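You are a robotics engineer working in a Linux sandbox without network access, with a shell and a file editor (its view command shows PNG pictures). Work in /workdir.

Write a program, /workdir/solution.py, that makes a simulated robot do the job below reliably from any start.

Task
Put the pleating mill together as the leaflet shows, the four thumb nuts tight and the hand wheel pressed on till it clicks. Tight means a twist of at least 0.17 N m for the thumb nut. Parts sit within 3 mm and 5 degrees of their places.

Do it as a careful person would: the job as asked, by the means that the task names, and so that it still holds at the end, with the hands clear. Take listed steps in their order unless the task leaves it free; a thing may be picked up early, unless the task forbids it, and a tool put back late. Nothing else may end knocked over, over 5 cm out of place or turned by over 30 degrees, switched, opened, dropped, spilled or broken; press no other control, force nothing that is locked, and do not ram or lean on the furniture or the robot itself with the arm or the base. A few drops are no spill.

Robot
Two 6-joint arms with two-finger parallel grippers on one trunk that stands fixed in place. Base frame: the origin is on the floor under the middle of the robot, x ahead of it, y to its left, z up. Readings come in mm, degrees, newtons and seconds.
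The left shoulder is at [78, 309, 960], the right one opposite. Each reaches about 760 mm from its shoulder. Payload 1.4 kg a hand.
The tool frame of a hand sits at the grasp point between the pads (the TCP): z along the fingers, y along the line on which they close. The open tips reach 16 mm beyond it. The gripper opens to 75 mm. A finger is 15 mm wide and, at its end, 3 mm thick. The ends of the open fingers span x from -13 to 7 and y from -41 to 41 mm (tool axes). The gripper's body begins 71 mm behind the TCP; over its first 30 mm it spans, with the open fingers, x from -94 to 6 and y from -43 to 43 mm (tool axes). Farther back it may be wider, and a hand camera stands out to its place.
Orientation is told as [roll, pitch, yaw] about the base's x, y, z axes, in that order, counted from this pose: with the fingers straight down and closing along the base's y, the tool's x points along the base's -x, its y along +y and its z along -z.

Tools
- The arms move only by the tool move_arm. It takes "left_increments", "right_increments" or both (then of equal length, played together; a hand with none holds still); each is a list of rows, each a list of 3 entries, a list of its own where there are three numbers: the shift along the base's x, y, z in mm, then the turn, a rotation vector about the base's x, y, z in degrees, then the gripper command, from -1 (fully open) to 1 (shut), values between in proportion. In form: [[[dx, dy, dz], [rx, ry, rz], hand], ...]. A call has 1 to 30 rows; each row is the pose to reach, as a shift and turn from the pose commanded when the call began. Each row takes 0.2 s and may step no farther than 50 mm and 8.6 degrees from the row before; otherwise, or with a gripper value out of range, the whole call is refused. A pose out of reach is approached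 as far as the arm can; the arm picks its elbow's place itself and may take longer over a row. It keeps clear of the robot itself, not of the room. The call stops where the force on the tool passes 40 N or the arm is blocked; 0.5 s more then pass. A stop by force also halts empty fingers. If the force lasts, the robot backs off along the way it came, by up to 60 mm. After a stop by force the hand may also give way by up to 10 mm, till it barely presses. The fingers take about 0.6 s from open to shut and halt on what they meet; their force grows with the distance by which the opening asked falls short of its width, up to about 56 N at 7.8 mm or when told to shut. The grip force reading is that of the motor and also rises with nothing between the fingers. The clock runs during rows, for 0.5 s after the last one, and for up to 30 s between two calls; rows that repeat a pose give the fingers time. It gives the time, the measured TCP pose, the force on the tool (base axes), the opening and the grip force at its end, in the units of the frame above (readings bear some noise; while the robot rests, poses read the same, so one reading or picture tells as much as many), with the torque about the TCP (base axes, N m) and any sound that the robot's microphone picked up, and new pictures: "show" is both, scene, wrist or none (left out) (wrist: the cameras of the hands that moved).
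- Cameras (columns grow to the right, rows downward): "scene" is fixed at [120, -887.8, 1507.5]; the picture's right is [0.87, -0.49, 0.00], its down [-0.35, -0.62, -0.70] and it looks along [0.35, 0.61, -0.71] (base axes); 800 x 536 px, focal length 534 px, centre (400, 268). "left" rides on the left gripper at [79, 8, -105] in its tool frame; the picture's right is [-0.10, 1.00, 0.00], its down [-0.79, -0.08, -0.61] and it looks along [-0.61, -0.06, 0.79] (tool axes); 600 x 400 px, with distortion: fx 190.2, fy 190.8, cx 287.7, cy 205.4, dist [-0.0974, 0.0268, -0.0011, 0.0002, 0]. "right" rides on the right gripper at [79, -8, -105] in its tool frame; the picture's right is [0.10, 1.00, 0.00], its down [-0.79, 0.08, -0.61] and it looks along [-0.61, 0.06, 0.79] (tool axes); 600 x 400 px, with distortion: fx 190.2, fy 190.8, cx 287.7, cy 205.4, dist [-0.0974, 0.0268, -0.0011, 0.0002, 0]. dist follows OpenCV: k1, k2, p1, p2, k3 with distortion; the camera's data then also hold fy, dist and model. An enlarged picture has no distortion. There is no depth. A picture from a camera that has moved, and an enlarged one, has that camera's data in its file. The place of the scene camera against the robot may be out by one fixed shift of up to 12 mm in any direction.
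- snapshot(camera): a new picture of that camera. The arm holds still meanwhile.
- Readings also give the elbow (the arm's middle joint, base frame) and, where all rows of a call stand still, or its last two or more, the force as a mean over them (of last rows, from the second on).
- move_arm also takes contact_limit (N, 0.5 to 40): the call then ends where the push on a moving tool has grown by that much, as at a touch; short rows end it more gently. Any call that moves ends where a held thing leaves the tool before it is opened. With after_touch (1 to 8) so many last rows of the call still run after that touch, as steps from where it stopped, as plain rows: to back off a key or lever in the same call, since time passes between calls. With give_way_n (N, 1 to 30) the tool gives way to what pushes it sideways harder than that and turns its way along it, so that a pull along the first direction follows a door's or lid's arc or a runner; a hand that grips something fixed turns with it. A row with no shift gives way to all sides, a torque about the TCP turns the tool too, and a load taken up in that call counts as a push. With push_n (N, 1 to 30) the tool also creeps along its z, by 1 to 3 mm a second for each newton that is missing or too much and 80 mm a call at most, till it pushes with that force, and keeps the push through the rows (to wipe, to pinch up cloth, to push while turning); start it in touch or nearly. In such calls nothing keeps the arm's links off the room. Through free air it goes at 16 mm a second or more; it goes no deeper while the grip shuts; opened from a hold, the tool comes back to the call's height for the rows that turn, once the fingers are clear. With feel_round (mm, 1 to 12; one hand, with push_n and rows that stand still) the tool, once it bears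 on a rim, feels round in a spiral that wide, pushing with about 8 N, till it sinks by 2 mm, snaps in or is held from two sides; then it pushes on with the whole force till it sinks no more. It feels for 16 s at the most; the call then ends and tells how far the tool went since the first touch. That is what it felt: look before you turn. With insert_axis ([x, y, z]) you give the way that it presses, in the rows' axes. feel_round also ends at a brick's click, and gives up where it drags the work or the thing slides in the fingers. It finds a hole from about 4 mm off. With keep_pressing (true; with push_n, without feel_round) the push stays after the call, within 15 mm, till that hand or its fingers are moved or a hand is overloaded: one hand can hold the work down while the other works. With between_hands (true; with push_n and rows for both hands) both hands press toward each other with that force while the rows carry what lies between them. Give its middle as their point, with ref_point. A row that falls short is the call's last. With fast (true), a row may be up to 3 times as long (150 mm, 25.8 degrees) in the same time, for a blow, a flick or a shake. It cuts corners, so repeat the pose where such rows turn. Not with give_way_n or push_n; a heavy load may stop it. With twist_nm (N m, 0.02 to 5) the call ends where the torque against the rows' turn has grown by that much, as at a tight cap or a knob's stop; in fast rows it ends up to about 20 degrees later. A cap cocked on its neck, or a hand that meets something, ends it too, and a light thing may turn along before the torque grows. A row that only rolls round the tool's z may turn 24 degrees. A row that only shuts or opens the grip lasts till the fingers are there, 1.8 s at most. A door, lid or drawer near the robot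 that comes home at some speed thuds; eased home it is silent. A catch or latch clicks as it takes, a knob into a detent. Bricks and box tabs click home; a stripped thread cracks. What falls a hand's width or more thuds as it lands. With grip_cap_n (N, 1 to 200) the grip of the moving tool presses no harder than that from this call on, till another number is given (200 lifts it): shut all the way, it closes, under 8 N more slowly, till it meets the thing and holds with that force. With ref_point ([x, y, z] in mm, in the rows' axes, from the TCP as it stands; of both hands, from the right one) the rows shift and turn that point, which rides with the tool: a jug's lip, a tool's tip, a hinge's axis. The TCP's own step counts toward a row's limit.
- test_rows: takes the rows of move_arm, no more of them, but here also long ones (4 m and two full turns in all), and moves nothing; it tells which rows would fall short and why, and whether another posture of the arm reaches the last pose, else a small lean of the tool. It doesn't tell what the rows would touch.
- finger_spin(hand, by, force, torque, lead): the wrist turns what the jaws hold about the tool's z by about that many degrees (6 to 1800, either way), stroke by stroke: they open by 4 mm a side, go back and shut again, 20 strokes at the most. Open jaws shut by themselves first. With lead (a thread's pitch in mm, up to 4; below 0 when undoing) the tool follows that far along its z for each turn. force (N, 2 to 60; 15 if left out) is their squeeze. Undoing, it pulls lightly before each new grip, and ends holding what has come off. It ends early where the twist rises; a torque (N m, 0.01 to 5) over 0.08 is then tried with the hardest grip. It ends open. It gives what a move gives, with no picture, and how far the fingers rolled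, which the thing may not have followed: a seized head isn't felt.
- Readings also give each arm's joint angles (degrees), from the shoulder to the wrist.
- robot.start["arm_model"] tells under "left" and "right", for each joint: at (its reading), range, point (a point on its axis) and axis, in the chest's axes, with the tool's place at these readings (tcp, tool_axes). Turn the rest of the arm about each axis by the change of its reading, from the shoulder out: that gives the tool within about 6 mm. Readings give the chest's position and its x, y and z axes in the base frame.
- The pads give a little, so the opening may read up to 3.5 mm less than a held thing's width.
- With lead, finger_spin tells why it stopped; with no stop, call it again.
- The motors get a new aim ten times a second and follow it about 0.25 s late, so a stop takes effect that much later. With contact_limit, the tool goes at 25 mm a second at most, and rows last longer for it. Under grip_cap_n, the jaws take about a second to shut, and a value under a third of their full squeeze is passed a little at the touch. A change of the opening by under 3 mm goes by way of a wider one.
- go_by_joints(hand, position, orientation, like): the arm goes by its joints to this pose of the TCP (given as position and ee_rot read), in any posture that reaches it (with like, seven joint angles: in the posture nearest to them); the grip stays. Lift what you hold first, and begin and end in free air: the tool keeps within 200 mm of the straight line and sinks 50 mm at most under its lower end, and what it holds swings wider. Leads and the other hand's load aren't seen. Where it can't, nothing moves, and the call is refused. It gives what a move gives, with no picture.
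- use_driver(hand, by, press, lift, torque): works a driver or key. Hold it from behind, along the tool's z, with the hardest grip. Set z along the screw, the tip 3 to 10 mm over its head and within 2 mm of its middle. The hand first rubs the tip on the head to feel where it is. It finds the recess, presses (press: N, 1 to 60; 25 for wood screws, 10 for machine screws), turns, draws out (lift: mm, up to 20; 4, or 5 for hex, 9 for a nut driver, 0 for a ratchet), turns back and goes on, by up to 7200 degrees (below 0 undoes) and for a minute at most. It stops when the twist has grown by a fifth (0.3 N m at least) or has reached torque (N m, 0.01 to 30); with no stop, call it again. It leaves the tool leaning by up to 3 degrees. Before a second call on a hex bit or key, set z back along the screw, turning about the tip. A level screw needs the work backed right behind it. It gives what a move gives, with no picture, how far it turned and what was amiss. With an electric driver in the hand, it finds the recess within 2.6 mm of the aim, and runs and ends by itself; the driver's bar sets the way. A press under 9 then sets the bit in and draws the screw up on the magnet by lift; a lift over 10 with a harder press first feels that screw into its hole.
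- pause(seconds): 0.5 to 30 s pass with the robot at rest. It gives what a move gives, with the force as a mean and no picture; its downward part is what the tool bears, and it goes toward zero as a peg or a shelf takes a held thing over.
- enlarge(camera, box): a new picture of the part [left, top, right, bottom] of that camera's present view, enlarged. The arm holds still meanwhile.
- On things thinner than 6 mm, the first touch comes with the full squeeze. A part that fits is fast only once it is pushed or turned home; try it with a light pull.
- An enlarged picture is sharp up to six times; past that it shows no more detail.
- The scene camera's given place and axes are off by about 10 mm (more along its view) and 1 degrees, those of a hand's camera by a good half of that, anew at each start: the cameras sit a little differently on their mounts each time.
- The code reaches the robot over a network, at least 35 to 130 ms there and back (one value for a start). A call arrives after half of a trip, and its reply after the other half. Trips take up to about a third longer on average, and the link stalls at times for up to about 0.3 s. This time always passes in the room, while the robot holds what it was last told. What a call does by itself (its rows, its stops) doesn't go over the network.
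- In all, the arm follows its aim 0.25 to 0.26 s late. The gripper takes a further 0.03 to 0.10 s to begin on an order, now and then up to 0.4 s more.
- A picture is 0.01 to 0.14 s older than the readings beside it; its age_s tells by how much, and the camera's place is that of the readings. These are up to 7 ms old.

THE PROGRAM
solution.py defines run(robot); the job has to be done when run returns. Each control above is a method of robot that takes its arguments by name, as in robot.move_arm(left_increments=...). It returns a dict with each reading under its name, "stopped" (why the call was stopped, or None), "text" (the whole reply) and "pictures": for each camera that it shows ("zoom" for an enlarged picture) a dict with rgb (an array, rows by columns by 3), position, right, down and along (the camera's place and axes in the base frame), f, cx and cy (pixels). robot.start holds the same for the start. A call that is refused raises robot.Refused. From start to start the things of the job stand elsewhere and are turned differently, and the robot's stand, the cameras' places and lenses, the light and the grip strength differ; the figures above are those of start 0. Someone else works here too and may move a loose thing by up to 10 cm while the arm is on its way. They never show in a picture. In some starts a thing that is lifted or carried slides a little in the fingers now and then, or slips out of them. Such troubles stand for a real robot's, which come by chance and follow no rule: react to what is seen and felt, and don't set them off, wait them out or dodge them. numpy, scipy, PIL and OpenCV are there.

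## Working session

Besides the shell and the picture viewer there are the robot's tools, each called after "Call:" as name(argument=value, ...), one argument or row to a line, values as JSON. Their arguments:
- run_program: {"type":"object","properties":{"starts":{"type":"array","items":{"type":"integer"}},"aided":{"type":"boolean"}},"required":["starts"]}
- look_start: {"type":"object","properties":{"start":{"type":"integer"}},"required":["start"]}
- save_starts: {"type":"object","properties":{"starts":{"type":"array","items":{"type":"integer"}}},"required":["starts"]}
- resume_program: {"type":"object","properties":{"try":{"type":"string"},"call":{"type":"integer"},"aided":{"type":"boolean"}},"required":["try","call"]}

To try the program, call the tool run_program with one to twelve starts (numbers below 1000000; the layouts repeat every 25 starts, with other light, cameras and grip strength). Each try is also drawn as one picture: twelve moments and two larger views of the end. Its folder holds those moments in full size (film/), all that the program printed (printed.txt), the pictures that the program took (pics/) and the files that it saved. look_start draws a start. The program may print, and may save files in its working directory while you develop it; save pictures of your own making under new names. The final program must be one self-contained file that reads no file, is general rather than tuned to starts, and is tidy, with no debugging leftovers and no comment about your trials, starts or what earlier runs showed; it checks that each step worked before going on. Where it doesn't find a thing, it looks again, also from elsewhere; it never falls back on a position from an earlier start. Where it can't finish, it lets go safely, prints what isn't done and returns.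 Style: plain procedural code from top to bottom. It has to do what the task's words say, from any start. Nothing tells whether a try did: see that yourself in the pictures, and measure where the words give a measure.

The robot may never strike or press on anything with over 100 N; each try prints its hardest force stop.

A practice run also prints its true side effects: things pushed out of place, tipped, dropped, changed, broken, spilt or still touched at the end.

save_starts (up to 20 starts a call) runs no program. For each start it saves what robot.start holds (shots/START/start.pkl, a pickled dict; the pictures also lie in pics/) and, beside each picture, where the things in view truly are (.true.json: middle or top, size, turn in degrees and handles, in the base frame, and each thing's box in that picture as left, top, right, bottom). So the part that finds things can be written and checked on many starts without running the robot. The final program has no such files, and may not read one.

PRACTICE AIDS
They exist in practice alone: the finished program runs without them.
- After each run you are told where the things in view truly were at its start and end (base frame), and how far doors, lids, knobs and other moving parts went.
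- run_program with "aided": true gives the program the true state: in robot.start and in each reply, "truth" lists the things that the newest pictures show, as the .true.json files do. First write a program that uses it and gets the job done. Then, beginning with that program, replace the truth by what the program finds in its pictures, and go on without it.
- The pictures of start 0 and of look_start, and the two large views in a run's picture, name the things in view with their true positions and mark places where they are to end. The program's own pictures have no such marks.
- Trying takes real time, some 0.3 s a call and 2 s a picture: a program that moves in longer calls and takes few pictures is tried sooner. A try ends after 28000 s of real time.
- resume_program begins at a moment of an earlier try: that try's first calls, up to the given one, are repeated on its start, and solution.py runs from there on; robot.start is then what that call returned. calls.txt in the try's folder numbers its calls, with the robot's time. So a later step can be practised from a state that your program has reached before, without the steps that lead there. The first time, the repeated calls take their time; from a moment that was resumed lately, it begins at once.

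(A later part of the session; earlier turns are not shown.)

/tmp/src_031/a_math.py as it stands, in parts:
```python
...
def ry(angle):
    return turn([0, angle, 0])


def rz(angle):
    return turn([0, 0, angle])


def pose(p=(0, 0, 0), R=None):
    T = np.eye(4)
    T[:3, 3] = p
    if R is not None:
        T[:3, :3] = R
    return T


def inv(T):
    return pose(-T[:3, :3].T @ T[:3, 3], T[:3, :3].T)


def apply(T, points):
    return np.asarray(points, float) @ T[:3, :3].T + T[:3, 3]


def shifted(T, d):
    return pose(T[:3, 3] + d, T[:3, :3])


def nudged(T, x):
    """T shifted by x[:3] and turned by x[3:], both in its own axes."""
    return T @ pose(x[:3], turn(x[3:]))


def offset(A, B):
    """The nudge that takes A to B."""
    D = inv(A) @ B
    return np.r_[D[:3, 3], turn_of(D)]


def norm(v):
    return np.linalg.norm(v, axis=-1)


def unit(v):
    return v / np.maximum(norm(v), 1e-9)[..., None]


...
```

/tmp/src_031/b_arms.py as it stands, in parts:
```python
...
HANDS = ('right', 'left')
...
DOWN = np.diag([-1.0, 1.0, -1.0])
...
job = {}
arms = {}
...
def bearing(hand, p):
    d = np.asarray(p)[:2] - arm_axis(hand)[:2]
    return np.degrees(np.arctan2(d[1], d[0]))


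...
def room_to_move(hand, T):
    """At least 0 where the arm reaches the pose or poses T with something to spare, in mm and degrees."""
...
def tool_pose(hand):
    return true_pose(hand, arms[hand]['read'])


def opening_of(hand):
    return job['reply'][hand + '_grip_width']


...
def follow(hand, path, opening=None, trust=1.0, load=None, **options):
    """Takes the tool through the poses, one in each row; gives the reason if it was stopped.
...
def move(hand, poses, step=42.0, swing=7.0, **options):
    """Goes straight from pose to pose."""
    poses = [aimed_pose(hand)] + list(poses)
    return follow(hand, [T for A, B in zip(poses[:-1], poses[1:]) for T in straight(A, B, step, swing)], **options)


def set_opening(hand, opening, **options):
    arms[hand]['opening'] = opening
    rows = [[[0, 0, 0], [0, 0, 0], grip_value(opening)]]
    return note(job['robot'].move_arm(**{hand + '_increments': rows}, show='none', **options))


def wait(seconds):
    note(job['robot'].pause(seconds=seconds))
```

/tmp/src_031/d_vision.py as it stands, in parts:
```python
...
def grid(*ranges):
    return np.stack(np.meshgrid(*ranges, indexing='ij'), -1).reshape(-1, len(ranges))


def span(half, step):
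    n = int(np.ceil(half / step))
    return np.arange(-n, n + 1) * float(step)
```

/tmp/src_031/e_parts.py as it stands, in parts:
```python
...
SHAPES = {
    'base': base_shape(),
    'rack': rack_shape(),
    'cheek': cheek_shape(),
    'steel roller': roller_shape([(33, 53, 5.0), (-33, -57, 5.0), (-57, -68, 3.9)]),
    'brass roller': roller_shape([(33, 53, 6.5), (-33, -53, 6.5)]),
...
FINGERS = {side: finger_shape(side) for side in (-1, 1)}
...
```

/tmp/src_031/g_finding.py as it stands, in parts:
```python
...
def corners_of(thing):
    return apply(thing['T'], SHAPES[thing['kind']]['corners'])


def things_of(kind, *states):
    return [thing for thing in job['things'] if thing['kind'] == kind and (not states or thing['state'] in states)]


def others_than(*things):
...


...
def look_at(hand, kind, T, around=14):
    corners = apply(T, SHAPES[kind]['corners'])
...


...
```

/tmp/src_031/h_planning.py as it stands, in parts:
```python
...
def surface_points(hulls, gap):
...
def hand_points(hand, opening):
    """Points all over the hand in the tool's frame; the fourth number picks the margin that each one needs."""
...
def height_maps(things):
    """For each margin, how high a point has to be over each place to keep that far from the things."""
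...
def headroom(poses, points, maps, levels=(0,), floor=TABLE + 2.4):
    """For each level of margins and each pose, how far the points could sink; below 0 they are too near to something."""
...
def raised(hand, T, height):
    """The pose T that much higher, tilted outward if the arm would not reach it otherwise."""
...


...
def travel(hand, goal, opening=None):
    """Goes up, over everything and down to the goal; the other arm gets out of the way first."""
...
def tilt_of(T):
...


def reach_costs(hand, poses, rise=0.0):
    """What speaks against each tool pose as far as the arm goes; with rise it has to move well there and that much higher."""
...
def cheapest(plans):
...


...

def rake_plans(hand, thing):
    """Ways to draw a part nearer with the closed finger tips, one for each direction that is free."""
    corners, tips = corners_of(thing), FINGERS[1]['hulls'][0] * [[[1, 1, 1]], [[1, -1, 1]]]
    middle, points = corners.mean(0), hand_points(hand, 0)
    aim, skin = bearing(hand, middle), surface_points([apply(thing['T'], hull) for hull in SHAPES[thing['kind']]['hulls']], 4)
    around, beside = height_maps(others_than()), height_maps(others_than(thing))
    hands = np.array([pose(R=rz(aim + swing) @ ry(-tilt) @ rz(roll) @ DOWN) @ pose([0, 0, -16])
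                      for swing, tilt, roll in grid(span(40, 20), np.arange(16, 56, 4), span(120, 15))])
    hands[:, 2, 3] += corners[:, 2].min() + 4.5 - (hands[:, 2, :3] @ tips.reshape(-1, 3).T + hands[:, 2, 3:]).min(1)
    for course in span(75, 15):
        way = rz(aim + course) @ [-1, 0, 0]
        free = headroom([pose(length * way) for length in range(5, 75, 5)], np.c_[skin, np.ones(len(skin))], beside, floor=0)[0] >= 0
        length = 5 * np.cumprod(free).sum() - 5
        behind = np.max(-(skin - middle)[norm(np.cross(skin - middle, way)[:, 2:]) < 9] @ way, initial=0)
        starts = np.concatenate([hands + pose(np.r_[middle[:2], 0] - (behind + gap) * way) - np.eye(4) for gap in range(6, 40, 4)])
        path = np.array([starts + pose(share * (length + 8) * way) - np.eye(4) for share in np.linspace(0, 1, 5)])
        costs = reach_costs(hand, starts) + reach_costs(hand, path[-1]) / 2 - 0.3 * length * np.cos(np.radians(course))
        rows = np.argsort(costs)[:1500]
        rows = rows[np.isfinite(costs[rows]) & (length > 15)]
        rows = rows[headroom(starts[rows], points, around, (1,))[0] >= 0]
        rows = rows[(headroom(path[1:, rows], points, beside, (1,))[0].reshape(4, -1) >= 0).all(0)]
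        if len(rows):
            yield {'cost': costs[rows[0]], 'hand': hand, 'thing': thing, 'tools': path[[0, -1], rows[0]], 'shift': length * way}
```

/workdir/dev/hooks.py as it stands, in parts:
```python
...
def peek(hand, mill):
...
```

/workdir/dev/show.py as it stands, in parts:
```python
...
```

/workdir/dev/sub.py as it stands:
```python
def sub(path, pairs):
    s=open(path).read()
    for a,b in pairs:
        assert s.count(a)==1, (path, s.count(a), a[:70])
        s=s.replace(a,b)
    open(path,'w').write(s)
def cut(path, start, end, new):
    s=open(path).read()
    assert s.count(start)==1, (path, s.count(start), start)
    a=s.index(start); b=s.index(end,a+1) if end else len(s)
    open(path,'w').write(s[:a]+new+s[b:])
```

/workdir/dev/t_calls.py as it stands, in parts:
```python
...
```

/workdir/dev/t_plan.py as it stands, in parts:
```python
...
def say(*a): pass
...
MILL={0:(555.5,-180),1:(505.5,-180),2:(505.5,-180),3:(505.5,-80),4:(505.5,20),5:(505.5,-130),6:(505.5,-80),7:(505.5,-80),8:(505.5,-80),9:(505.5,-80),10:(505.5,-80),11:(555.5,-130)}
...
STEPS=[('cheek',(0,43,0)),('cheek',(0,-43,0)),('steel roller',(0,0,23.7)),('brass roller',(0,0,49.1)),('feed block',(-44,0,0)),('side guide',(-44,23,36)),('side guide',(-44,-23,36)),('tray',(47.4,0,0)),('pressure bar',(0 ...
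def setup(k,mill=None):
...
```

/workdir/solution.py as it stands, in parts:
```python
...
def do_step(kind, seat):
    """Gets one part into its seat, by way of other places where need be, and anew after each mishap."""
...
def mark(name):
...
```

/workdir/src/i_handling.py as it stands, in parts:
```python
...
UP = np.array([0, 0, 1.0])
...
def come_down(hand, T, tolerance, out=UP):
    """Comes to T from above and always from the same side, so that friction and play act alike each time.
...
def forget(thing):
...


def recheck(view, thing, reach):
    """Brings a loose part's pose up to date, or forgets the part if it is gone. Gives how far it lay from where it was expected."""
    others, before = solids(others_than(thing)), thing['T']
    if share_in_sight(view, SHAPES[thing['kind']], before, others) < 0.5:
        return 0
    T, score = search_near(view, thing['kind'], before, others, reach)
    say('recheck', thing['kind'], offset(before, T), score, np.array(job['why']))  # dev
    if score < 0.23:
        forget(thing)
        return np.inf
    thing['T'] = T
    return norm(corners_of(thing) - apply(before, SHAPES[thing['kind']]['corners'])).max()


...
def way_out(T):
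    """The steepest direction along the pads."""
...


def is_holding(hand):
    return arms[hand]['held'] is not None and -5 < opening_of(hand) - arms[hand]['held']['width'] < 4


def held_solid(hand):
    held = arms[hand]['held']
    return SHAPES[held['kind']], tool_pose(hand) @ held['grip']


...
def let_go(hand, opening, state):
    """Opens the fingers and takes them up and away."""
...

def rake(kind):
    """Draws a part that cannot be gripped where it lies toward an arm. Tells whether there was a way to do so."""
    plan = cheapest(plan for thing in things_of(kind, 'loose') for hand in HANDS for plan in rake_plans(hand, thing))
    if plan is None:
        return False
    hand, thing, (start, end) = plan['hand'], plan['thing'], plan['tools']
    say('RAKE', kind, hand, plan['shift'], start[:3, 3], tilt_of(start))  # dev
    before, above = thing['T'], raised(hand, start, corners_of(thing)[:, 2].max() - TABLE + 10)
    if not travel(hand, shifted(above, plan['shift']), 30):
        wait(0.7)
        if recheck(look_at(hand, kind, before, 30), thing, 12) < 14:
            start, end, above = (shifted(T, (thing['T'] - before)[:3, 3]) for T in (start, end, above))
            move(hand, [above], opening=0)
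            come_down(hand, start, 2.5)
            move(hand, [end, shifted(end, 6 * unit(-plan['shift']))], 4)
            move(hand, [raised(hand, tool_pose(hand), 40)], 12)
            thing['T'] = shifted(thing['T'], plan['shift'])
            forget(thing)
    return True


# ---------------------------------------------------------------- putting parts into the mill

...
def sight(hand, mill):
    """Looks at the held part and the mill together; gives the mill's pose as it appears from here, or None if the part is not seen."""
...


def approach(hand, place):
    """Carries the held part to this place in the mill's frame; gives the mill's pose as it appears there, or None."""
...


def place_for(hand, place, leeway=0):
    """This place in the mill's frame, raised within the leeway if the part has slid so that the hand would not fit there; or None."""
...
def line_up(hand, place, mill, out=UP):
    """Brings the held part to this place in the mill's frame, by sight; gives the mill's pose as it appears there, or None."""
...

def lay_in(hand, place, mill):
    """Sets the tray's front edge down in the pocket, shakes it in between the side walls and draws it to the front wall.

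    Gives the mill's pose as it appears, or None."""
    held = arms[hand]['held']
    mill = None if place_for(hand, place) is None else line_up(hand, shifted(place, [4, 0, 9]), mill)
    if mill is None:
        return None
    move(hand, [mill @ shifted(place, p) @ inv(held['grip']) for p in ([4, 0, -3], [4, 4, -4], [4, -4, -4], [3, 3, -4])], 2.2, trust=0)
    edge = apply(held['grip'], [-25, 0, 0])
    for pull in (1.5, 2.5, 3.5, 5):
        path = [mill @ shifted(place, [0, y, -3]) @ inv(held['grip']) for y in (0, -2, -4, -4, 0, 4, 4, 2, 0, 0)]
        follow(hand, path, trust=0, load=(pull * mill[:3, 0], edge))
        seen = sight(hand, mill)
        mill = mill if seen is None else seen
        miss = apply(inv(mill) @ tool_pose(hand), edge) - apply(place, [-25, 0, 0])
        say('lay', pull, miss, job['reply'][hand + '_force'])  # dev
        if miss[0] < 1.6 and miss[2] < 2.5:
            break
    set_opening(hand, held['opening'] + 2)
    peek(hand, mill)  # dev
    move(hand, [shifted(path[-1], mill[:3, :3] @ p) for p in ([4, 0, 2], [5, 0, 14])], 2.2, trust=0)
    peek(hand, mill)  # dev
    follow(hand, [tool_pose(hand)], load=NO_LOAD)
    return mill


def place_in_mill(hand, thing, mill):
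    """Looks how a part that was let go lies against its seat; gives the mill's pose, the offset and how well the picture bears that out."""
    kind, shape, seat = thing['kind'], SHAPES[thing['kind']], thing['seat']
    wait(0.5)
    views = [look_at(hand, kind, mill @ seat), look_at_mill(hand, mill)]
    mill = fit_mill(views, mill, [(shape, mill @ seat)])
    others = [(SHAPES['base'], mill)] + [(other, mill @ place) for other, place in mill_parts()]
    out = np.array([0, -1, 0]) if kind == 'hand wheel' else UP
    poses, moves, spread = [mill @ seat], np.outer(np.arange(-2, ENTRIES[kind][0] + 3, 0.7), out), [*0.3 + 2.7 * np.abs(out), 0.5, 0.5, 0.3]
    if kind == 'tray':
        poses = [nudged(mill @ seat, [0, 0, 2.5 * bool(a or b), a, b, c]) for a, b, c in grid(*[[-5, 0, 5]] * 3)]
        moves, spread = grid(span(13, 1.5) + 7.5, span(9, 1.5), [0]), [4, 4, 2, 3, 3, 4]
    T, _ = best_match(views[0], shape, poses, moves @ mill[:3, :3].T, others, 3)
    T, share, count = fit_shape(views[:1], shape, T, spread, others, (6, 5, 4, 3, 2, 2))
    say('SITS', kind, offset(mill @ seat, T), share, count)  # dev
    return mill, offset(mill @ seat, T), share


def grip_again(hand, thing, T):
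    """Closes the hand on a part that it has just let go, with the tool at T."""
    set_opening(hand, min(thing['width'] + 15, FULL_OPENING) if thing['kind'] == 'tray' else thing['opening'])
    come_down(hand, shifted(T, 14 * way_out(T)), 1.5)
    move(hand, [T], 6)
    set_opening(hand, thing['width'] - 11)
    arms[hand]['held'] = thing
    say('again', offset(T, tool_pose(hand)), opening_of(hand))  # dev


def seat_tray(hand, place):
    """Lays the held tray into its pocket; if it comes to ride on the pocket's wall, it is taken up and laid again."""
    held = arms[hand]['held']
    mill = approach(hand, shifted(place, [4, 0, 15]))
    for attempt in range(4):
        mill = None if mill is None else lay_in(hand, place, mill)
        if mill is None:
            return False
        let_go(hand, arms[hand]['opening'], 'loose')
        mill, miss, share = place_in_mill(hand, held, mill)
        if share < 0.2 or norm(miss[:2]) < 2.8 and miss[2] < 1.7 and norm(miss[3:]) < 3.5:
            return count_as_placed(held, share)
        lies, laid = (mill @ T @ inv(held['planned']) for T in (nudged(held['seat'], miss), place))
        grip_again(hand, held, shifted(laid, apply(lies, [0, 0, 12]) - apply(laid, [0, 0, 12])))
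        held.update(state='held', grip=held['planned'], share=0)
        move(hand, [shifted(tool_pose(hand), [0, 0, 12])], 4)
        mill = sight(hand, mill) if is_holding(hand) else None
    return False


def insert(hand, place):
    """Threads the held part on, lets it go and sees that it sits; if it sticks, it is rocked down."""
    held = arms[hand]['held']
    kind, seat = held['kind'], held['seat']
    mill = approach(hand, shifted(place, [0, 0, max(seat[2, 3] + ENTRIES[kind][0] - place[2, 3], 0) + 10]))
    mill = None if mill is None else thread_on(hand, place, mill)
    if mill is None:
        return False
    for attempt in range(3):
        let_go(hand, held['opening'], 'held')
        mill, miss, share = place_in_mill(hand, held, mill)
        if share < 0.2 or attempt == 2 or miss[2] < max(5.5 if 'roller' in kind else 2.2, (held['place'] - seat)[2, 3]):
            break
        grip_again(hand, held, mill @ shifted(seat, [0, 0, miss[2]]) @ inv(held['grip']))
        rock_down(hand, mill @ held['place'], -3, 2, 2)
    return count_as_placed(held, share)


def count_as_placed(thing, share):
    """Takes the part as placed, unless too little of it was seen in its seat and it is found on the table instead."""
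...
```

View /workdir/pics/m1.png

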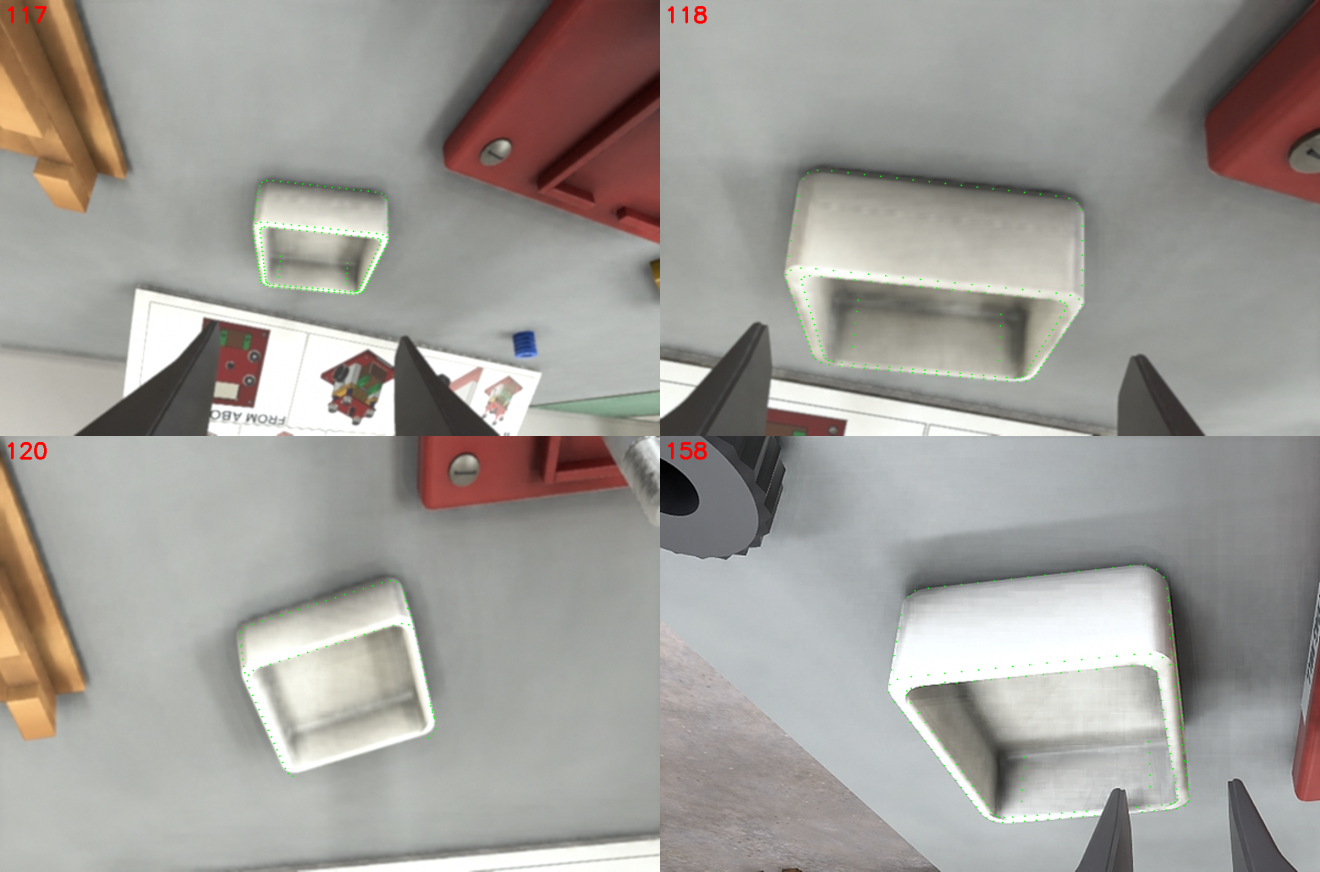

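```bash
cd /workdir; for r in 031_start50 031_start61; do echo == $r; grep -v ' mill \| held ' runs/$r/say.txt | sed -n '/MARK tray/,$p' | sed -n '/SITS tray/,$p' | cut -c1-150 | head -32; done
```

```text
== 031_start50
 655 c383 v145 SITS tray [10.09 -0.6   3.16 -0.29 -7.18  0.25] 0.65 178
 655 c383 v145 PLAN tray right False 25.72 2.60 [ 23.7  -13.51  26.13] [(array([ 631.49, -194.95,  763.12]), 29, 16), (array([ 434.83, -460.81,  746.1
 674 c386 v146 recheck tray [ 0.26  1.8  -1.03  0.02  0.06 -0.34] 0.67 [0.69 0.67 0.98]
 676 c387 v146   down [-1.08  1.   -5.07] 1.47
 679 c388 v146   down [0.1  0.18 1.28] 0.21
 680 c390 v147 at grasp [-0.45 -1.06 -1.06 -0.17 -0.18  0.05] [0.2, 0.4, 0.2]
 681 c391 v147 shut 14.70 56.20
 682 c392 v147 opened [-2.03  1.74 -0.12]
 685 c393 v147 PLAN tray right False 19.51 2.60 [23.7  -2.48 20.57] [(array([ 639.25, -186.72,  755.12]), 32, 20), (array([ 432.46, -489.7 ,  740.57])
 694 c396 v148 recheck tray [ 5.22 -4.46 -0.69  1.82 -0.15 12.27] 0.17 [0.24 0.72 0.69]
 694 c396 v148 forget tray [ 625.06 -171.87  731.27]
 698 c399 v149 candidate tray [ 620.19 -181.08  731.31] 0.26
 698 c400 v150 confirm tray [ 615.31 -181.39  731.43] (0, 0, 1) -3.05 0.18 [0.37 0.46 0.51]
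 708 c403 v151 candidate tray [ 617.71 -183.06  731.12] 0.35
 708 c404 v152 confirm tray [ 615.79 -182.54  752.44] (0, 0, -1) -22.65 0.36 [0.56 0.5  0.78]
== 031_start61
1115 c532 v196 SITS tray [ 3.38 -1.15  3.32 -0.56 -7.01  0.3 ] 0.63 169
1122 c535 v197 candidate thumb nut [458.66 -26.88 719.93] 0.74
1122 c536 v198 confirm thumb nut [458.82 -27.17 719.88] (0, 0, 1) 0.00 0.46 [0.48 1.   0.98]
1122 c536 v198 PLAN tray right False 27.97 2.60 [23.7  -7.51 26.13] [(array([ 624.31, -137.98,  763.22]), 28, 21), (array([ 465.28, -458.61,  746.13])
1141 c539 v199 recheck tray [ 2.55  2.55 -1.32 -0.12  0.03 -1.26] 0.54 [0.54 0.61 1.  ]
1144 c540 v199   down [-1.13 -0.11 -0.48] 1.13
1146 c542 v200   down [ 0.3  -0.13 -0.24] 0.33
1148 c543 v200 at grasp [-1.13 -1.27 -1.73 -0.02 -0.36  0.17] [-3.9, -0.1, 1.6]
1149 c544 v200 shut 14.50 53.40
1150 c545 v200 opened [-2.22  2.09 -0.2 ]
1153 c546 v200 PLAN tray right False 19.45 2.60 [23.7   3.52 20.57] [(array([ 636.31, -129.87,  758.33]), 32, 21), (array([ 462.42, -469.27,  740.57])
1161 c549 v201 recheck tray [-13.07  -4.81   1.44  -1.78   0.22 -12.22] 0.08 [0.16 0.64 0.5 ]
1161 c549 v201 forget tray [ 618.43 -119.06  734.65]
1166 c552 v202 candidate tray [ 624.3  -130.33  720.25] 0.30
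1166 c553 v203 confirm tray [ 621.06 -130.53  720.52] (0, 0, 1) -2.64 0.25 [0.42 0.33 0.56]
1179 c556 v204 candidate tray [ 611.12 -131.71  752.1 ] 0.50
1179 c557 v205 confirm tray [ 609.33 -130.64  731.07] (0, 0, 1) -2.65 0.40 [0.45 0.5  0.77]
1179 c557 v205 PLAN tray right False 25.62 2.60 [23.7  -2.48 23.07] [(array([ 629.96, -132.83,  754.14]), 32, 19), (array([ 463.98, -463.47,  743.07])
1208 c560 v206 recheck tray [ 1.92  1.54  1.22  0.01 -0.   -0.06] 0.39 [0.5  0.59 0.79]
1211 c561 v206   down [ 1.    0.3  -0.85] 1.04
1213 c563 v207   down [0.65 0.1  0.03] 0.66
1215 c564 v207 at grasp [-4.94  0.19 -4.27  0.18 -0.64 -0.18] [-1.2, -0.9, 1.8]
1216 c565 v207 shut 2.20 53.10
1218 c566 v207 lifted [-4.34 -1.44 20.51]
1230 c571 v209   down [ 0.69 -0.21  0.93] 0.81
1232 c572 v209 put [ 0.81 -0.11  0.12  0.05 -0.19 -0.32]
1233 c573 v209 opened [ 0.27  0.79 -0.13]
1236 c574 v209 PLAN tray right True 14.02 2.60 [23.7  10.49 28.63] [(array([ 460.58, -475.32,  748.63]), 28, 56), (array([ 619.  , -120.88,  769.85]),
1246 c576 v210 recheck tray [-0.11  0.28  0.89  0.16 -0.06  0.31] 0.36 [0.65 1.   0.55]
1249 c577 v210   down [-0.32 -0.02  0.94] 0.32
1249 c578 v211 recheck tray [ 0.1   0.21 -1.2   0.34 -0.19 -0.14] 0.32 [0.54 0.97 0.6 ]
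1251 c579 v211 at grasp [-1.36  1.73 -3.29 -0.35  0.19 -0.06] [-1.1, -0.3, 1.8]
```

```bash
cd /workdir; python dev/t_calls.py 031_start50 388 393; python dev/t_calls.py 031_start61 541 546;python dev/t_calls.py 032_start61 186 192; python dev/show.py 031_start50 146 147 148 149
```

```text
390 move_arm r 3 [  0.9  -1.  -15.6] [ 0.4 -0.2  0.3] -0.03 -> [ 631.3 -193.5  760.5] [ -3.9 -26.3  43.1] [0.2 0.4 0.2] 38.3 None
391 move_arm r 1 [0 0 0] [0 0 0] 1.0 -> [ 630.2 -194.3  757.8] [ -5.4 -25.9  49.3] [-10.6  -2.9   0.6] 14.7 None
392 move_arm r 3 [0. 0. 0.] [ 0. -0. -0.] -0.03 -> [ 628.3 -192.4  757.9] [ -3.3 -26.1  43.9] [-1.   0.6  0.3] 38.6 None
393 move_arm r 9 [ 1.4  1.6 42.8] [-1.4 -1.6  4.7] -0.03 -> [ 629.7 -193.9  791.6] [ -5.8 -26.   48.9] [-7.3 -2.3 -1. ] 38.6 None
542 move_arm r 8 [1.1 0.  0.7] [ 0.3 -0.3  0.1] -0.03 -> [ 627.9 -126.8  796.2] [-14.8 -32.9  53. ] [-3.9 -0.3  1.7] 39.0 None
543 move_arm r 3 [  0.5  -0.8 -14.2] [ 0.1 -0.  -0.1] -0.03 -> [ 629.3 -128.3  784.3] [-14.7 -33.4  52.8] [-3.9 -0.1  1.6] 39.0 None
544 move_arm r 1 [0 0 0] [0 0 0] 1.0 -> [ 630.1 -129.2  783.9] [-16.6 -32.   57.9] [-2.4 -2.   2.3] 14.5 None
545 move_arm r 3 [-0. -0. -0.] [-0.  0.  0.] -0.03 -> [ 627.9 -127.2  783.4] [-14.1 -33.1  53.5] [-2.2 -0.8  1.2] 38.1 None
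546 move_arm r 9 [ 1.7  1.2 43.6] [-2.1 -1.6  3.2] -0.03 -> [ 628.7 -127.8  818.4] [-17.2 -32.   57.3] [-6.9 -3.  -0.9] 38.1 None
187 move_arm r 8 [-0.1  0.3  3.1] [-0.1  0.3  0.1] 0.34 -> [ 625.4 -130.1  793.4] [ -7.8 -35.1  50.7] [-2.3 -0.5  0.8] 24.9 None
188 move_arm r 8 [-0.6 -0.1 -1.6] [-0.   0.1  0.1] 0.34 -> [ 624.4 -130.3  792.1] [ -7.9 -35.   50.9] [0.5 0.2 0.4] 24.9 None
189 move_arm r 4 [ -0.3   0.  -22.1] [-0.1  1.2 -0.1] 0.34 -> [ 628.1 -130.6  774.9] [ -7.2 -35.   50.6] [-1.4 -0.9  0.6] 24.7 None
190 move_arm r 1 [0 0 0] [0 0 0] 1.0 -> [ 629.9 -131.   776.1] [ -9.4 -34.5  56.4] [ 2.  -0.5  2.7] 15.1 None
191 move_arm r 3 [-0. -0. -0.] [-0.  0.  0.] 0.34 -> [ 628.4 -129.9  774.8] [ -6.9 -35.1  51.4] [-0.2  0.4  0.8] 24.1 None
192 move_arm r 9 [ 1.   0.7 43.6] [-1.4 -2.5  3.8] 0.34 -> [ 623.8 -131.5  803. ] [ -9.1 -33.8  55.6] [-2.9  0.3 -0.1] 24.1 None
```

View /workdir/pics/m.png

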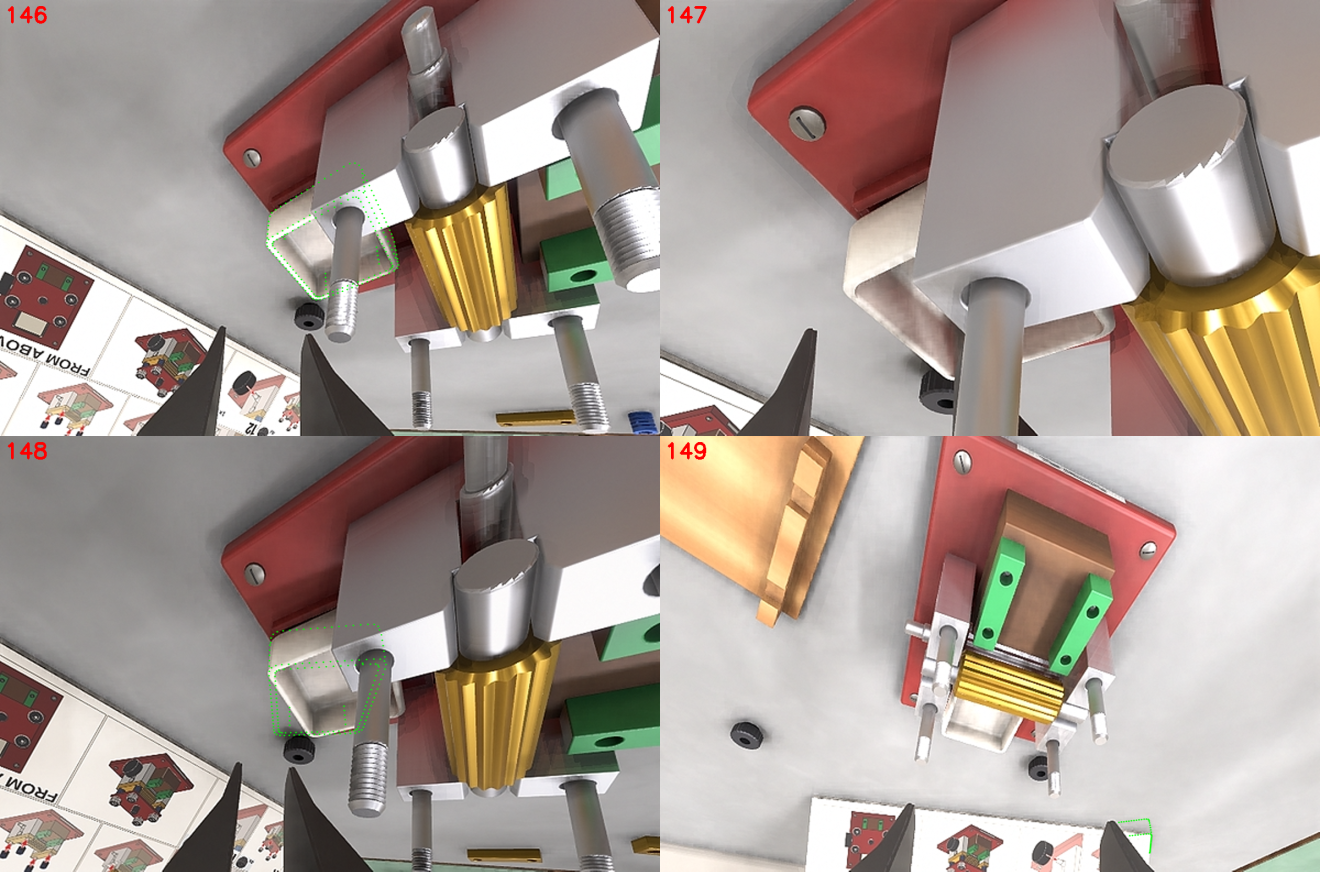

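```bash
cd /workdir; cat > /tmp/e.py <<'E'
exec(open('dev/sub.py').read())
s=open('src/h_planning.py').read()
s=s[:s.index('def rake_plans')]+'''def push_plan(hand, thing, way, length, height):
    """The best way for the closed finger tips, at this height, to push a part that far along the way; or None."""
    middle, tips = corners_of(thing).mean(0), FINGERS[1]['hulls'][0] * [[[1, 1, 1]], [[1, -1, 1]]]
    skin = surface_points([apply(thing['T'], hull) for hull in SHAPES[thing['kind']]['hulls']], 4) - middle
    behind = np.max(-skin[np.abs(np.cross(skin, way)[:, 2]) < 9] @ way, initial=0)
    hands = np.array([pose(R=rz(bearing(hand, middle) + swing) @ ry(-tilt) @ rz(roll) @ DOWN) @ pose([0, 0, -16])
                      for swing, tilt, roll in grid(span(40, 20), np.arange(8, 56, 4), span(120, 15))])
    hands[:, 2, 3] += height - (hands[:, 2, :3] @ tips.reshape(-1, 3).T + hands[:, 2, 3:]).min(1)
    starts = np.concatenate([hands + pose(np.r_[middle[:2], 0] - (behind + gap) * way) - np.eye(4) for gap in range(6, 40, 4)])
    path = np.array([starts + pose(share * (length + 8) * way) - np.eye(4) for share in np.linspace(0, 1, 5)])
    costs, points = reach_costs(hand, starts) + reach_costs(hand, path[-1]) / 2, hand_points(hand, 0)
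    free = headroom(starts, points[points[:, 3] == 0], height_maps([thing]), (1,), 0)[0].reshape(-1, len(hands)) >= 0
    rows = np.flatnonzero((free & (np.cumsum(free, 0) == 1)).ravel() & np.isfinite(costs))
    rooms = headroom(path[:, rows], points, height_maps(others_than(thing)), (0, 1)).reshape(2, 5, -1).min(1)
    costs = costs[rows] + np.array([np.inf, 4, 0])[(rooms >= 0).sum(0)]
    if not np.isfinite(costs).any():
        return None
    return {'cost': costs.min(), 'hand': hand, 'thing': thing, 'tools': path[[0, -1], rows[costs.argmin()]], 'shift': length * way}


def rake_plans(hand, thing):
    """Ways to draw a part nearer with the finger tips, one for each direction that is free."""
    corners, maps = corners_of(thing), height_maps(others_than(thing))
    skin = surface_points([apply(thing['T'], hull) for hull in SHAPES[thing['kind']]['hulls']], 4)
    for course in span(75, 15):
        way = rz(bearing(hand, corners.mean(0)) + course) @ [-1, 0, 0]
        free = headroom([pose(length * way) for length in range(5, 75, 5)], np.c_[skin, np.ones(len(skin))], maps, floor=0)[0] >= 0
        length = 5 * np.cumprod(free).sum() - 5
        plan = push_plan(hand, thing, way, length, corners[:, 2].min() + 4.5) if length > 15 else None
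        if plan:
            yield dict(plan, cost=plan['cost'] - 0.3 * length * np.cos(np.radians(course)))
'''
open('src/h_planning.py','w').write(s)

cut('src/i_handling.py','def rake(kind):','# ---------------------------------------------------------------- putting parts into the mill','''def hover(plan):
    """Takes the hand to where it sees the part that is to be pushed; gives the reason if it was stopped."""
    hand, start = plan['hand'], plan['tools'][0]
    say('PUSH', plan['thing']['kind'], hand, plan['shift'], start[:3, 3], tilt_of(start), room_to_move(hand, start), plan['cost'])  # dev
    stopped = travel(hand, shifted(raised(hand, start, corners_of(plan['thing'])[:, 2].max() + 34 - start[2, 3]), plan['shift']), 30)
    wait(0.7)
    return stopped


def push(plan, moved):
    """Pushes a part with the closed finger tips as planned; it has turned out to lie that far from where it was thought to."""
    hand, (start, end) = plan['hand'], (shifted(T, moved) for T in plan['tools'])
    move(hand, [raised(hand, start, corners_of(plan['thing'])[:, 2].max() + 26 - start[2, 3])], opening=0)
    come_down(hand, start, 2.5)
    move(hand, [end], 3, trust=0)
    say('pushed', (tool_pose(hand) - end)[:3, 3])  # dev
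    move(hand, [shifted(end, 10 * unit(-plan['shift']))], 3)
    move(hand, [raised(hand, tool_pose(hand), 45)], 12)


def rake(kind):
    """Draws a part that cannot be gripped where it lies toward an arm. Tells whether there was a way to do so."""
    plan = cheapest(plan for thing in things_of(kind, 'loose') for hand in HANDS for plan in rake_plans(hand, thing))
    if plan is None:
        return False
    thing, before = plan['thing'], plan['thing']['T']
    if not hover(plan) and recheck(look_at(plan['hand'], kind, before, 30), thing, 12) < 14:
        push(plan, (thing['T'] - before)[:3, 3])
        thing['T'] = shifted(thing['T'], plan['shift'])
        forget(thing)
    return True


''')
cut('src/i_handling.py','def lay_in(','def place_in_mill','''def lay_in(hand, place, mill):
    """Sets the tray's front edge down in the pocket, shakes it in between the side walls, draws it to the front wall and lets go.

    Gives the mill's pose as it appears, or None."""
    held = arms[hand]['held']
    mill = None if mill is None or place_for(hand, place) is None else line_up(hand, shifted(place, [4, 0, 9]), mill)
    if mill is None:
        return None
    move(hand, [mill @ shifted(place, p) @ inv(held['grip']) for p in ([4, 0, -3], [4, 4, -4], [4, -4, -4], [3, 3, -4])], 2.2, trust=0)
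    edge = apply(held['grip'], [-25, 0, 0])
    for pull in (1.5, 2.5, 3.2):
        path = [mill @ shifted(place, [0, y, -3]) @ inv(held['grip']) for y in (0, -2, -4, -4, 0, 4, 4, 2, 0, 0)]
        follow(hand, path, trust=0, load=(pull * (mill[:3, 0] + 0.5 * UP), edge))
        seen = sight(hand, mill)
        mill = mill if seen is None else seen
        miss = apply(inv(mill) @ tool_pose(hand), edge) - apply(place, [-25, 0, 0])
        say('lay', pull, miss, job['reply'][hand + '_force'])  # dev
        if miss[0] < (2 if miss[2] < 2.5 else 0):
            break
    set_opening(hand, held['opening'] + 2)
    peek(hand, mill)  # dev
    for share in (0.5, 0):
        follow(hand, path[-2:], trust=0, load=(share * arms[hand]['load'][0], edge))
    peek(hand, mill)  # dev
    let_go(hand, arms[hand]['opening'], 'loose')
    return mill


''')
cut('src/i_handling.py','def grip_again(','def insert(','''def seat_tray(hand, place):
    """Lays the held tray into its pocket; if it comes to ride on the pocket's wall, a finger tip pushes it in."""
    tray = arms[hand]['held']
    mill = lay_in(hand, place, approach(hand, shifted(place, [4, 0, 15])))
    for attempt in range(6 * (mill is not None)):
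        mill, miss, share = place_in_mill(hand, tray, mill)
        if share < 0.2 or norm(miss[:2]) < 2.8 and miss[2] < 1.7 and norm(miss[3:]) < 3.5:
            return count_as_placed(tray, share)
        tray['T'] = job['mill'] @ nudged(tray['seat'], miss)
        way = job['mill'][:3, :3] @ unit(-miss[:3] * [1, 1, 0] - [0.3, 0, 0])
        plan = push_plan(hand, tray, way, norm(miss[:2]) + 4, tray['T'][2, 3] + 13)
        if plan is None or hover(plan):
            break
        mill = place_in_mill(hand, tray, mill)[0]
        push(plan, apply(mill @ inv(job['mill']), tray['T'][:3, 3]) - tray['T'][:3, 3])
    return False


''')
sub('src/i_handling.py',[("""        grip_again(hand, held, mill @ shifted(seat, [0, 0, miss[2]]) @ inv(held['grip']))
""","""        T = mill @ shifted(seat, [0, 0, miss[2]]) @ inv(held['grip'])
        come_down(hand, shifted(T, 14 * way_out(T)), 1.5)
        move(hand, [T], 6)
        set_opening(hand, held['width'] - 11)
        arms[hand]['held'] = held
        say('again', offset(T, tool_pose(hand)), opening_of(hand))  # dev
"""),("    if score < 0.23:\n","    if score < (0.23 if reach > 6 else 0.12):\n"),
("return arms[hand]['held'] is not None and -5 < opening_of(hand) - arms[hand]['held']['width'] < 4",
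 "held = arms[hand]['held']\n    return held is not None and max(held['width'] - 5, 0.7) < opening_of(hand) < held['width'] + 4")])
E
python /tmp/e.py; cat > dev/t_push.py <<'E'
import sys; A=sys.argv[1:]; sys.argv=sys.argv[:1]
exec(open('dev/t_plan.py').read())
for k in map(int,A):
    setup(k)
    for kind,p in STEPS[:7]: things_of(kind,'loose')[0].update(T=job['mill']@pose(p),state='placed')
    tray=things_of('tray')[0]; seat=pose(STEPS[7][1]); print('layout',k,MILL[k])
    for miss in ([10,-.6,3.2,0,-7,0],[3.4,-1,3.3,0,-7,0],[8,-1.5,5.3,0,0,-1],[2,-3.3,5.7,-5,-5,0],[0,-3,2.6,-5,0,0],[0,3,2.6,5,0,0],[3,3,5,3,-3,0],[-3,0,2.6,0,5,0]):
        miss=np.array(miss,float); tray['T']=job['mill']@nudged(seat,miss)
        way = job['mill'][:3, :3] @ unit(-miss[:3] * [1, 1, 0] - [0.3, 0, 0]); t=time.time()
        for h in HANDS[:2 if k==4 else 1]:
            p=push_plan(h, tray, way, norm(miss[:2]) + 4, tray['T'][2, 3] + 13)
            if p: T=p['tools'][0]; print(miss,h,'c%.1f'%p['cost'],(T[:3,3]+16*T[:3,2]-job['mill'][:3,3]).round(),'tilt %.0f yaw %.0f room %.0f'%(tilt_of(T),np.degrees(np.arctan2(-T[0,1],T[1,1])),room_to_move(h,T)),'%.1fs'%(time.time()-t))
            else: print(miss,h,None)
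E
python dev/t_push.py 0 11 1 4; cat dev/t_rake.py
```

```text
layout 0 (555.5, -180)
[10.  -0.6  3.2  0.  -7.   0. ] right c2.2 [104.  -3.  20.] tilt 32 yaw 45 room 18 1.0s
[ 3.4 -1.   3.3  0.  -7.   0. ] right c2.8 [ 95. -13.  19.] tilt 28 yaw 46 room 12 1.0s
[ 8.  -1.5  5.3  0.   0.  -1. ] right c2.5 [99. -9. 21.] tilt 28 yaw 59 room 16 1.0s
[ 2.  -3.3  5.7 -5.  -5.   0. ] right c6.4 [ 77. -43.  21.] tilt 24 yaw 35 room 16 1.0s
[ 0.  -3.   2.6 -5.   0.   0. ] right None
[0.  3.  2.6 5.  0.  0. ] right None
[ 3.  3.  5.  3. -3.  0.] right c4.8 [89. 38. 22.] tilt 36 yaw 40 room 9 0.9s
[-3.   0.   2.6  0.   5.   0. ] right None
layout 11 (555.5, -130)
[10.  -0.6  3.2  0.  -7.   0. ] right c8.7 [104.  -3.  20.] tilt 32 yaw 50 room 7 0.9s
[ 3.4 -1.   3.3  0.  -7.   0. ] right c5.6 [ 98. -14.  19.] tilt 28 yaw 44 room 5 0.7s
[ 8.  -1.5  5.3  0.   0.  -1. ] right c10.7 [95. -9. 21.] tilt 24 yaw 79 room 1 0.6s
[ 2.  -3.3  5.7 -5.  -5.   0. ] right c4.4 [ 75. -40.  20.] tilt 40 yaw -33 room 20 0.7s
[ 0.  -3.   2.6 -5.   0.   0. ] right None
[0.  3.  2.6 5.  0.  0. ] right None
[ 3.  3.  5.  3. -3.  0.] right c3.7 [92. 41. 22.] tilt 44 yaw 58 room 22 0.8s
[-3.   0.   2.6  0.   5.   0. ] right None
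layout 1 (505.5, -180)
[10.  -0.6  3.2  0.  -7.   0. ] right c0.9 [99. -3. 19.] tilt 24 yaw 33 room 33 1.1s
[ 3.4 -1.   3.3  0.  -7.   0. ] right c0.8 [ 91. -12.  18.] tilt 20 yaw 34 room 26 0.9s
[ 8.  -1.5  5.3  0.   0.  -1. ] right c0.9 [95. -9. 21.] tilt 24 yaw 33 room 38 0.9s
[ 2.  -3.3  5.7 -5.  -5.   0. ] right c0.6 [ 75. -40.  20.] tilt 16 yaw 13 room 32 1.0s
[ 0.  -3.   2.6 -5.   0.   0. ] right c8.3 [ 51. -41.  16.] tilt 8 yaw 9 room 8 1.1s
[0.  3.  2.6 5.  0.  0. ] right c5.2 [52. 49. 17.] tilt 16 yaw -20 room 25 0.9s
[ 3.  3.  5.  3. -3.  0.] right c1.0 [86. 36. 20.] tilt 20 yaw -20 room 25 0.7s
[-3.   0.   2.6  0.   5.   0. ] right None
layout 4 (505.5, 20)
[10.  -0.6  3.2  0.  -7.   0. ] right c8.4 [100.  -3.  20.] tilt 48 yaw -58 room 9 0.7s
[10.  -0.6  3.2  0.  -7.   0. ] left c3.1 [104.  -3.  20.] tilt 32 yaw -42 room 13 1.4s
[ 3.4 -1.   3.3  0.  -7.   0. ] right c4.3 [ 95. -13.  18.] tilt 32 yaw -37 room 12 0.6s
[ 3.4 -1.   3.3  0.  -7.   0. ] left c2.8 [ 95. -13.  20.] tilt 32 yaw -62 room 14 1.2s
[ 8.  -1.5  5.3  0.   0.  -1. ] right c5.6 [99. -9. 20.] tilt 32 yaw -38 room 7 0.6s
[ 8.  -1.5  5.3  0.   0.  -1. ] left c3.3 [99. -9. 22.] tilt 32 yaw -62 room 12 1.2s
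[ 2.  -3.3  5.7 -5.  -5.   0. ] right c2.7 [ 75. -40.  21.] tilt 28 yaw -20 room 18 0.7s
[ 2.  -3.3  5.7 -5.  -5.   0. ] left c3.5 [ 79. -46.  23.] tilt 40 yaw -70 room 16 1.6s
[ 0.  -3.   2.6 -5.   0.   0. ] right None
[ 0.  -3.   2.6 -5.   0.   0. ] left None
[0.  3.  2.6 5.  0.  0. ] right None
[0.  3.  2.6 5.  0.  0. ] left None
[ 3.  3.  5.  3. -3.  0.] right c9.6 [89. 38. 22.] tilt 40 yaw 41 room 8 0.6s
[ 3.  3.  5.  3. -3.  0.] left c1.8 [86. 36. 20.] tilt 24 yaw 57 room 27 1.2s
[-3.   0.   2.6  0.   5.   0. ] right None
[-3.   0.   2.6  0.   5.   0. ] left None
import sys; sys.argv=sys.argv[:1]
exec(open('dev/t_plan.py').read())
def report(th):
    t=time.time(); P=[p for h in HANDS for p in rake_plans(h,th)]; p=cheapest(P)
    print(th['kind'],th['T'][:2,3],len(P),'plans %.0fs'%(time.time()-t),end=' ')
    if p: T=p['tools'][0]; print(p['hand'],'c%.1f'%p['cost'],p['shift'],T[:3,3],'tilt%2.0f lean%3.0f room%3.0f'%(tilt_of(T),np.degrees(np.arcsin(T[2,1])),room_to_move(p['hand'],T)))
    else: print()
for k in (0,2,7,11):
    setup(k)
    job['things']+=[{'kind':kk,'T':job['mill']@pose(p),'state':'placed'} for kk,p in STEPS[:8]]
    far=sorted([t for t in job['things'] if t['state']=='loose'],key=lambda t:-min(norm(t['T'][:2,3]-arm_axis(h)[:2]) for h in HANDS))[:2]
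    for th in far: report(th)
```

```bash
cd /workdir; cat > /tmp/e.py <<'E'
exec(open('dev/sub.py').read())
sub('src/i_handling.py',[("""        way = job['mill'][:3, :3] @ unit(-miss[:3] * [1, 1, 0] - [0.3, 0, 0])
        plan = push_plan(hand, tray, way, norm(miss[:2]) + 4, tray['T'][2, 3] + 13)
        if plan is None or hover(plan):
""","""        ways = [job['mill'][:3, :3] @ unit(np.array([-max(miss[0], 0) - more, -miss[1], 0])) for more in (0.5, 2, 4)]
        plan = cheapest(push_plan(hand, tray, way, norm(miss[:2]) + 4, tray['T'][2, 3] + 13) for way in ways)
        if plan is None or hover(plan):
""")])
E
python /tmp/e.py; python dev/t_rake.py; cat > dev/x_tray.py <<'E'
_lay_in = lay_in
def lay_in(hand, place, mill):
    if not RIDE: return _lay_in(hand, place, mill)
    k = int(abs(job['robot'].start['left_position'][0]) * 10) % 3 - 1
    mill = line_up(hand, shifted(place, [7, 3 * k, 9]), mill)
    move(hand, [mill @ shifted(place, [7, 3 * k, -2]) @ inv(arms[hand]['held']['grip'])], 2.2, trust=0)
    set_opening(hand, 10)
    let_go(hand, 10, 'loose')
    return mill
def assemble():
    for kind, p in STEPS[:7]:
        job['things'].append({'kind': kind, 'T': job['mill'] @ pose(p), 'state': 'fixed'})
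    mark('tray')
    say('RESULT', do_step('tray', pose(STEPS[7][1])))
E
echo "RIDE = False" > dev/x_r0.py; echo "RIDE = True" > dev/x_r1.py; cat build.py; python build.py dev/x_tray.py dev/x_r0.py; tail -3 solution.py
```

```text
thumb nut [ 726. -379.] 11 plans 10s right c-11.5 [-64.55   7.66   0.  ] [ 755.54 -382.5   737.99] tilt48 lean 46 room 12
cheek [637. -11.] 19 plans 11s right c-11.4 [-58.12 -29.11   0.  ] [671.     6.03 739.03] tilt52 lean 34 room 16
pressure bar [703. -88.] 11 plans 9s right c-10.6 [-61.73 -20.35   0.  ] [724.6  -80.88 736.24] tilt52 lean-52 room 14
side guide [626.  -6.] 22 plans 9s right c-15.7 [-57.68 -29.96   0.  ] [641.97  -1.33 739.72] tilt36 lean-35 room 17
pressure bar [692.   8.] 3 plans 8s left c1.7 [11.06 64.05  0.  ] [674.8  -24.09 737.99] tilt48 lean-46 room 19
pressure bar [ 672. -146.] 11 plans 8s right c-14.4 [-56.78 -31.64   0.  ] [ 689.46 -132.98  740.18] tilt44 lean  0 room 16
cheek [710. 178.] 10 plans 10s left c-10.1 [-61.32 -21.56   0.  ] [743.05 195.92 737.99] tilt48 lean-46 room 19
pressure bar [631.  53.] 10 plans 9s left c-8.2 [-23.94  60.43   0.  ] [640.34   9.66 740.87] tilt40 lean-19 room  9
"""python build.py [final] [stop=N] [from=RUNDIR:CALL] [extra dev files...] -> solution.py"""
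import glob, sys, re, pickle, zlib, base64
final = 'final' in sys.argv
opts = dict(a.split('=') for a in sys.argv[1:] if '=' in a)
text = '\n\n'.join(open(f).read().strip('\n') + '\n' for f in sorted(glob.glob('/workdir/src/[a-z]_*.py')))
if final:
    text = ''.join(l for l in text.splitlines(True) if not l.rstrip().endswith('# dev'))
else:
    text += '\nSTOP = %s\ndef resumed(): assemble()\n' % opts.get('stop', 99)
    for f in sys.argv[1:]:
        if '=' not in f: text += '\n\n' + open(f).read()
    if 'from' in opts:
        d, n = opts['from'].split(':')
        L = pickle.load(open(glob.glob('/workdir/runs/%s*/log.pkl' % d)[0], 'rb'))
        print({k: v[0] for k, v in L['states'].items()})
        text += '\nRESUME = (%d, %r)\n' % (int(n), base64.b64encode(zlib.compress(L['states'][int(n)][1])))
    text += open('/workdir/dev/hooks.py').read()
compile(text, 'solution.py', 'exec')
open('/workdir/solution.py', 'w').write(text)
print(len(text.splitlines()), 'lines')
2387 lines
    pickle.dump(LOG, open('log.pkl', 'wb'))
    print('wall %.0f cpu %.0f views %d' % (time.time() - _T0, time.process_time(), len(LOG['views'])))
    _SAY.close()
```

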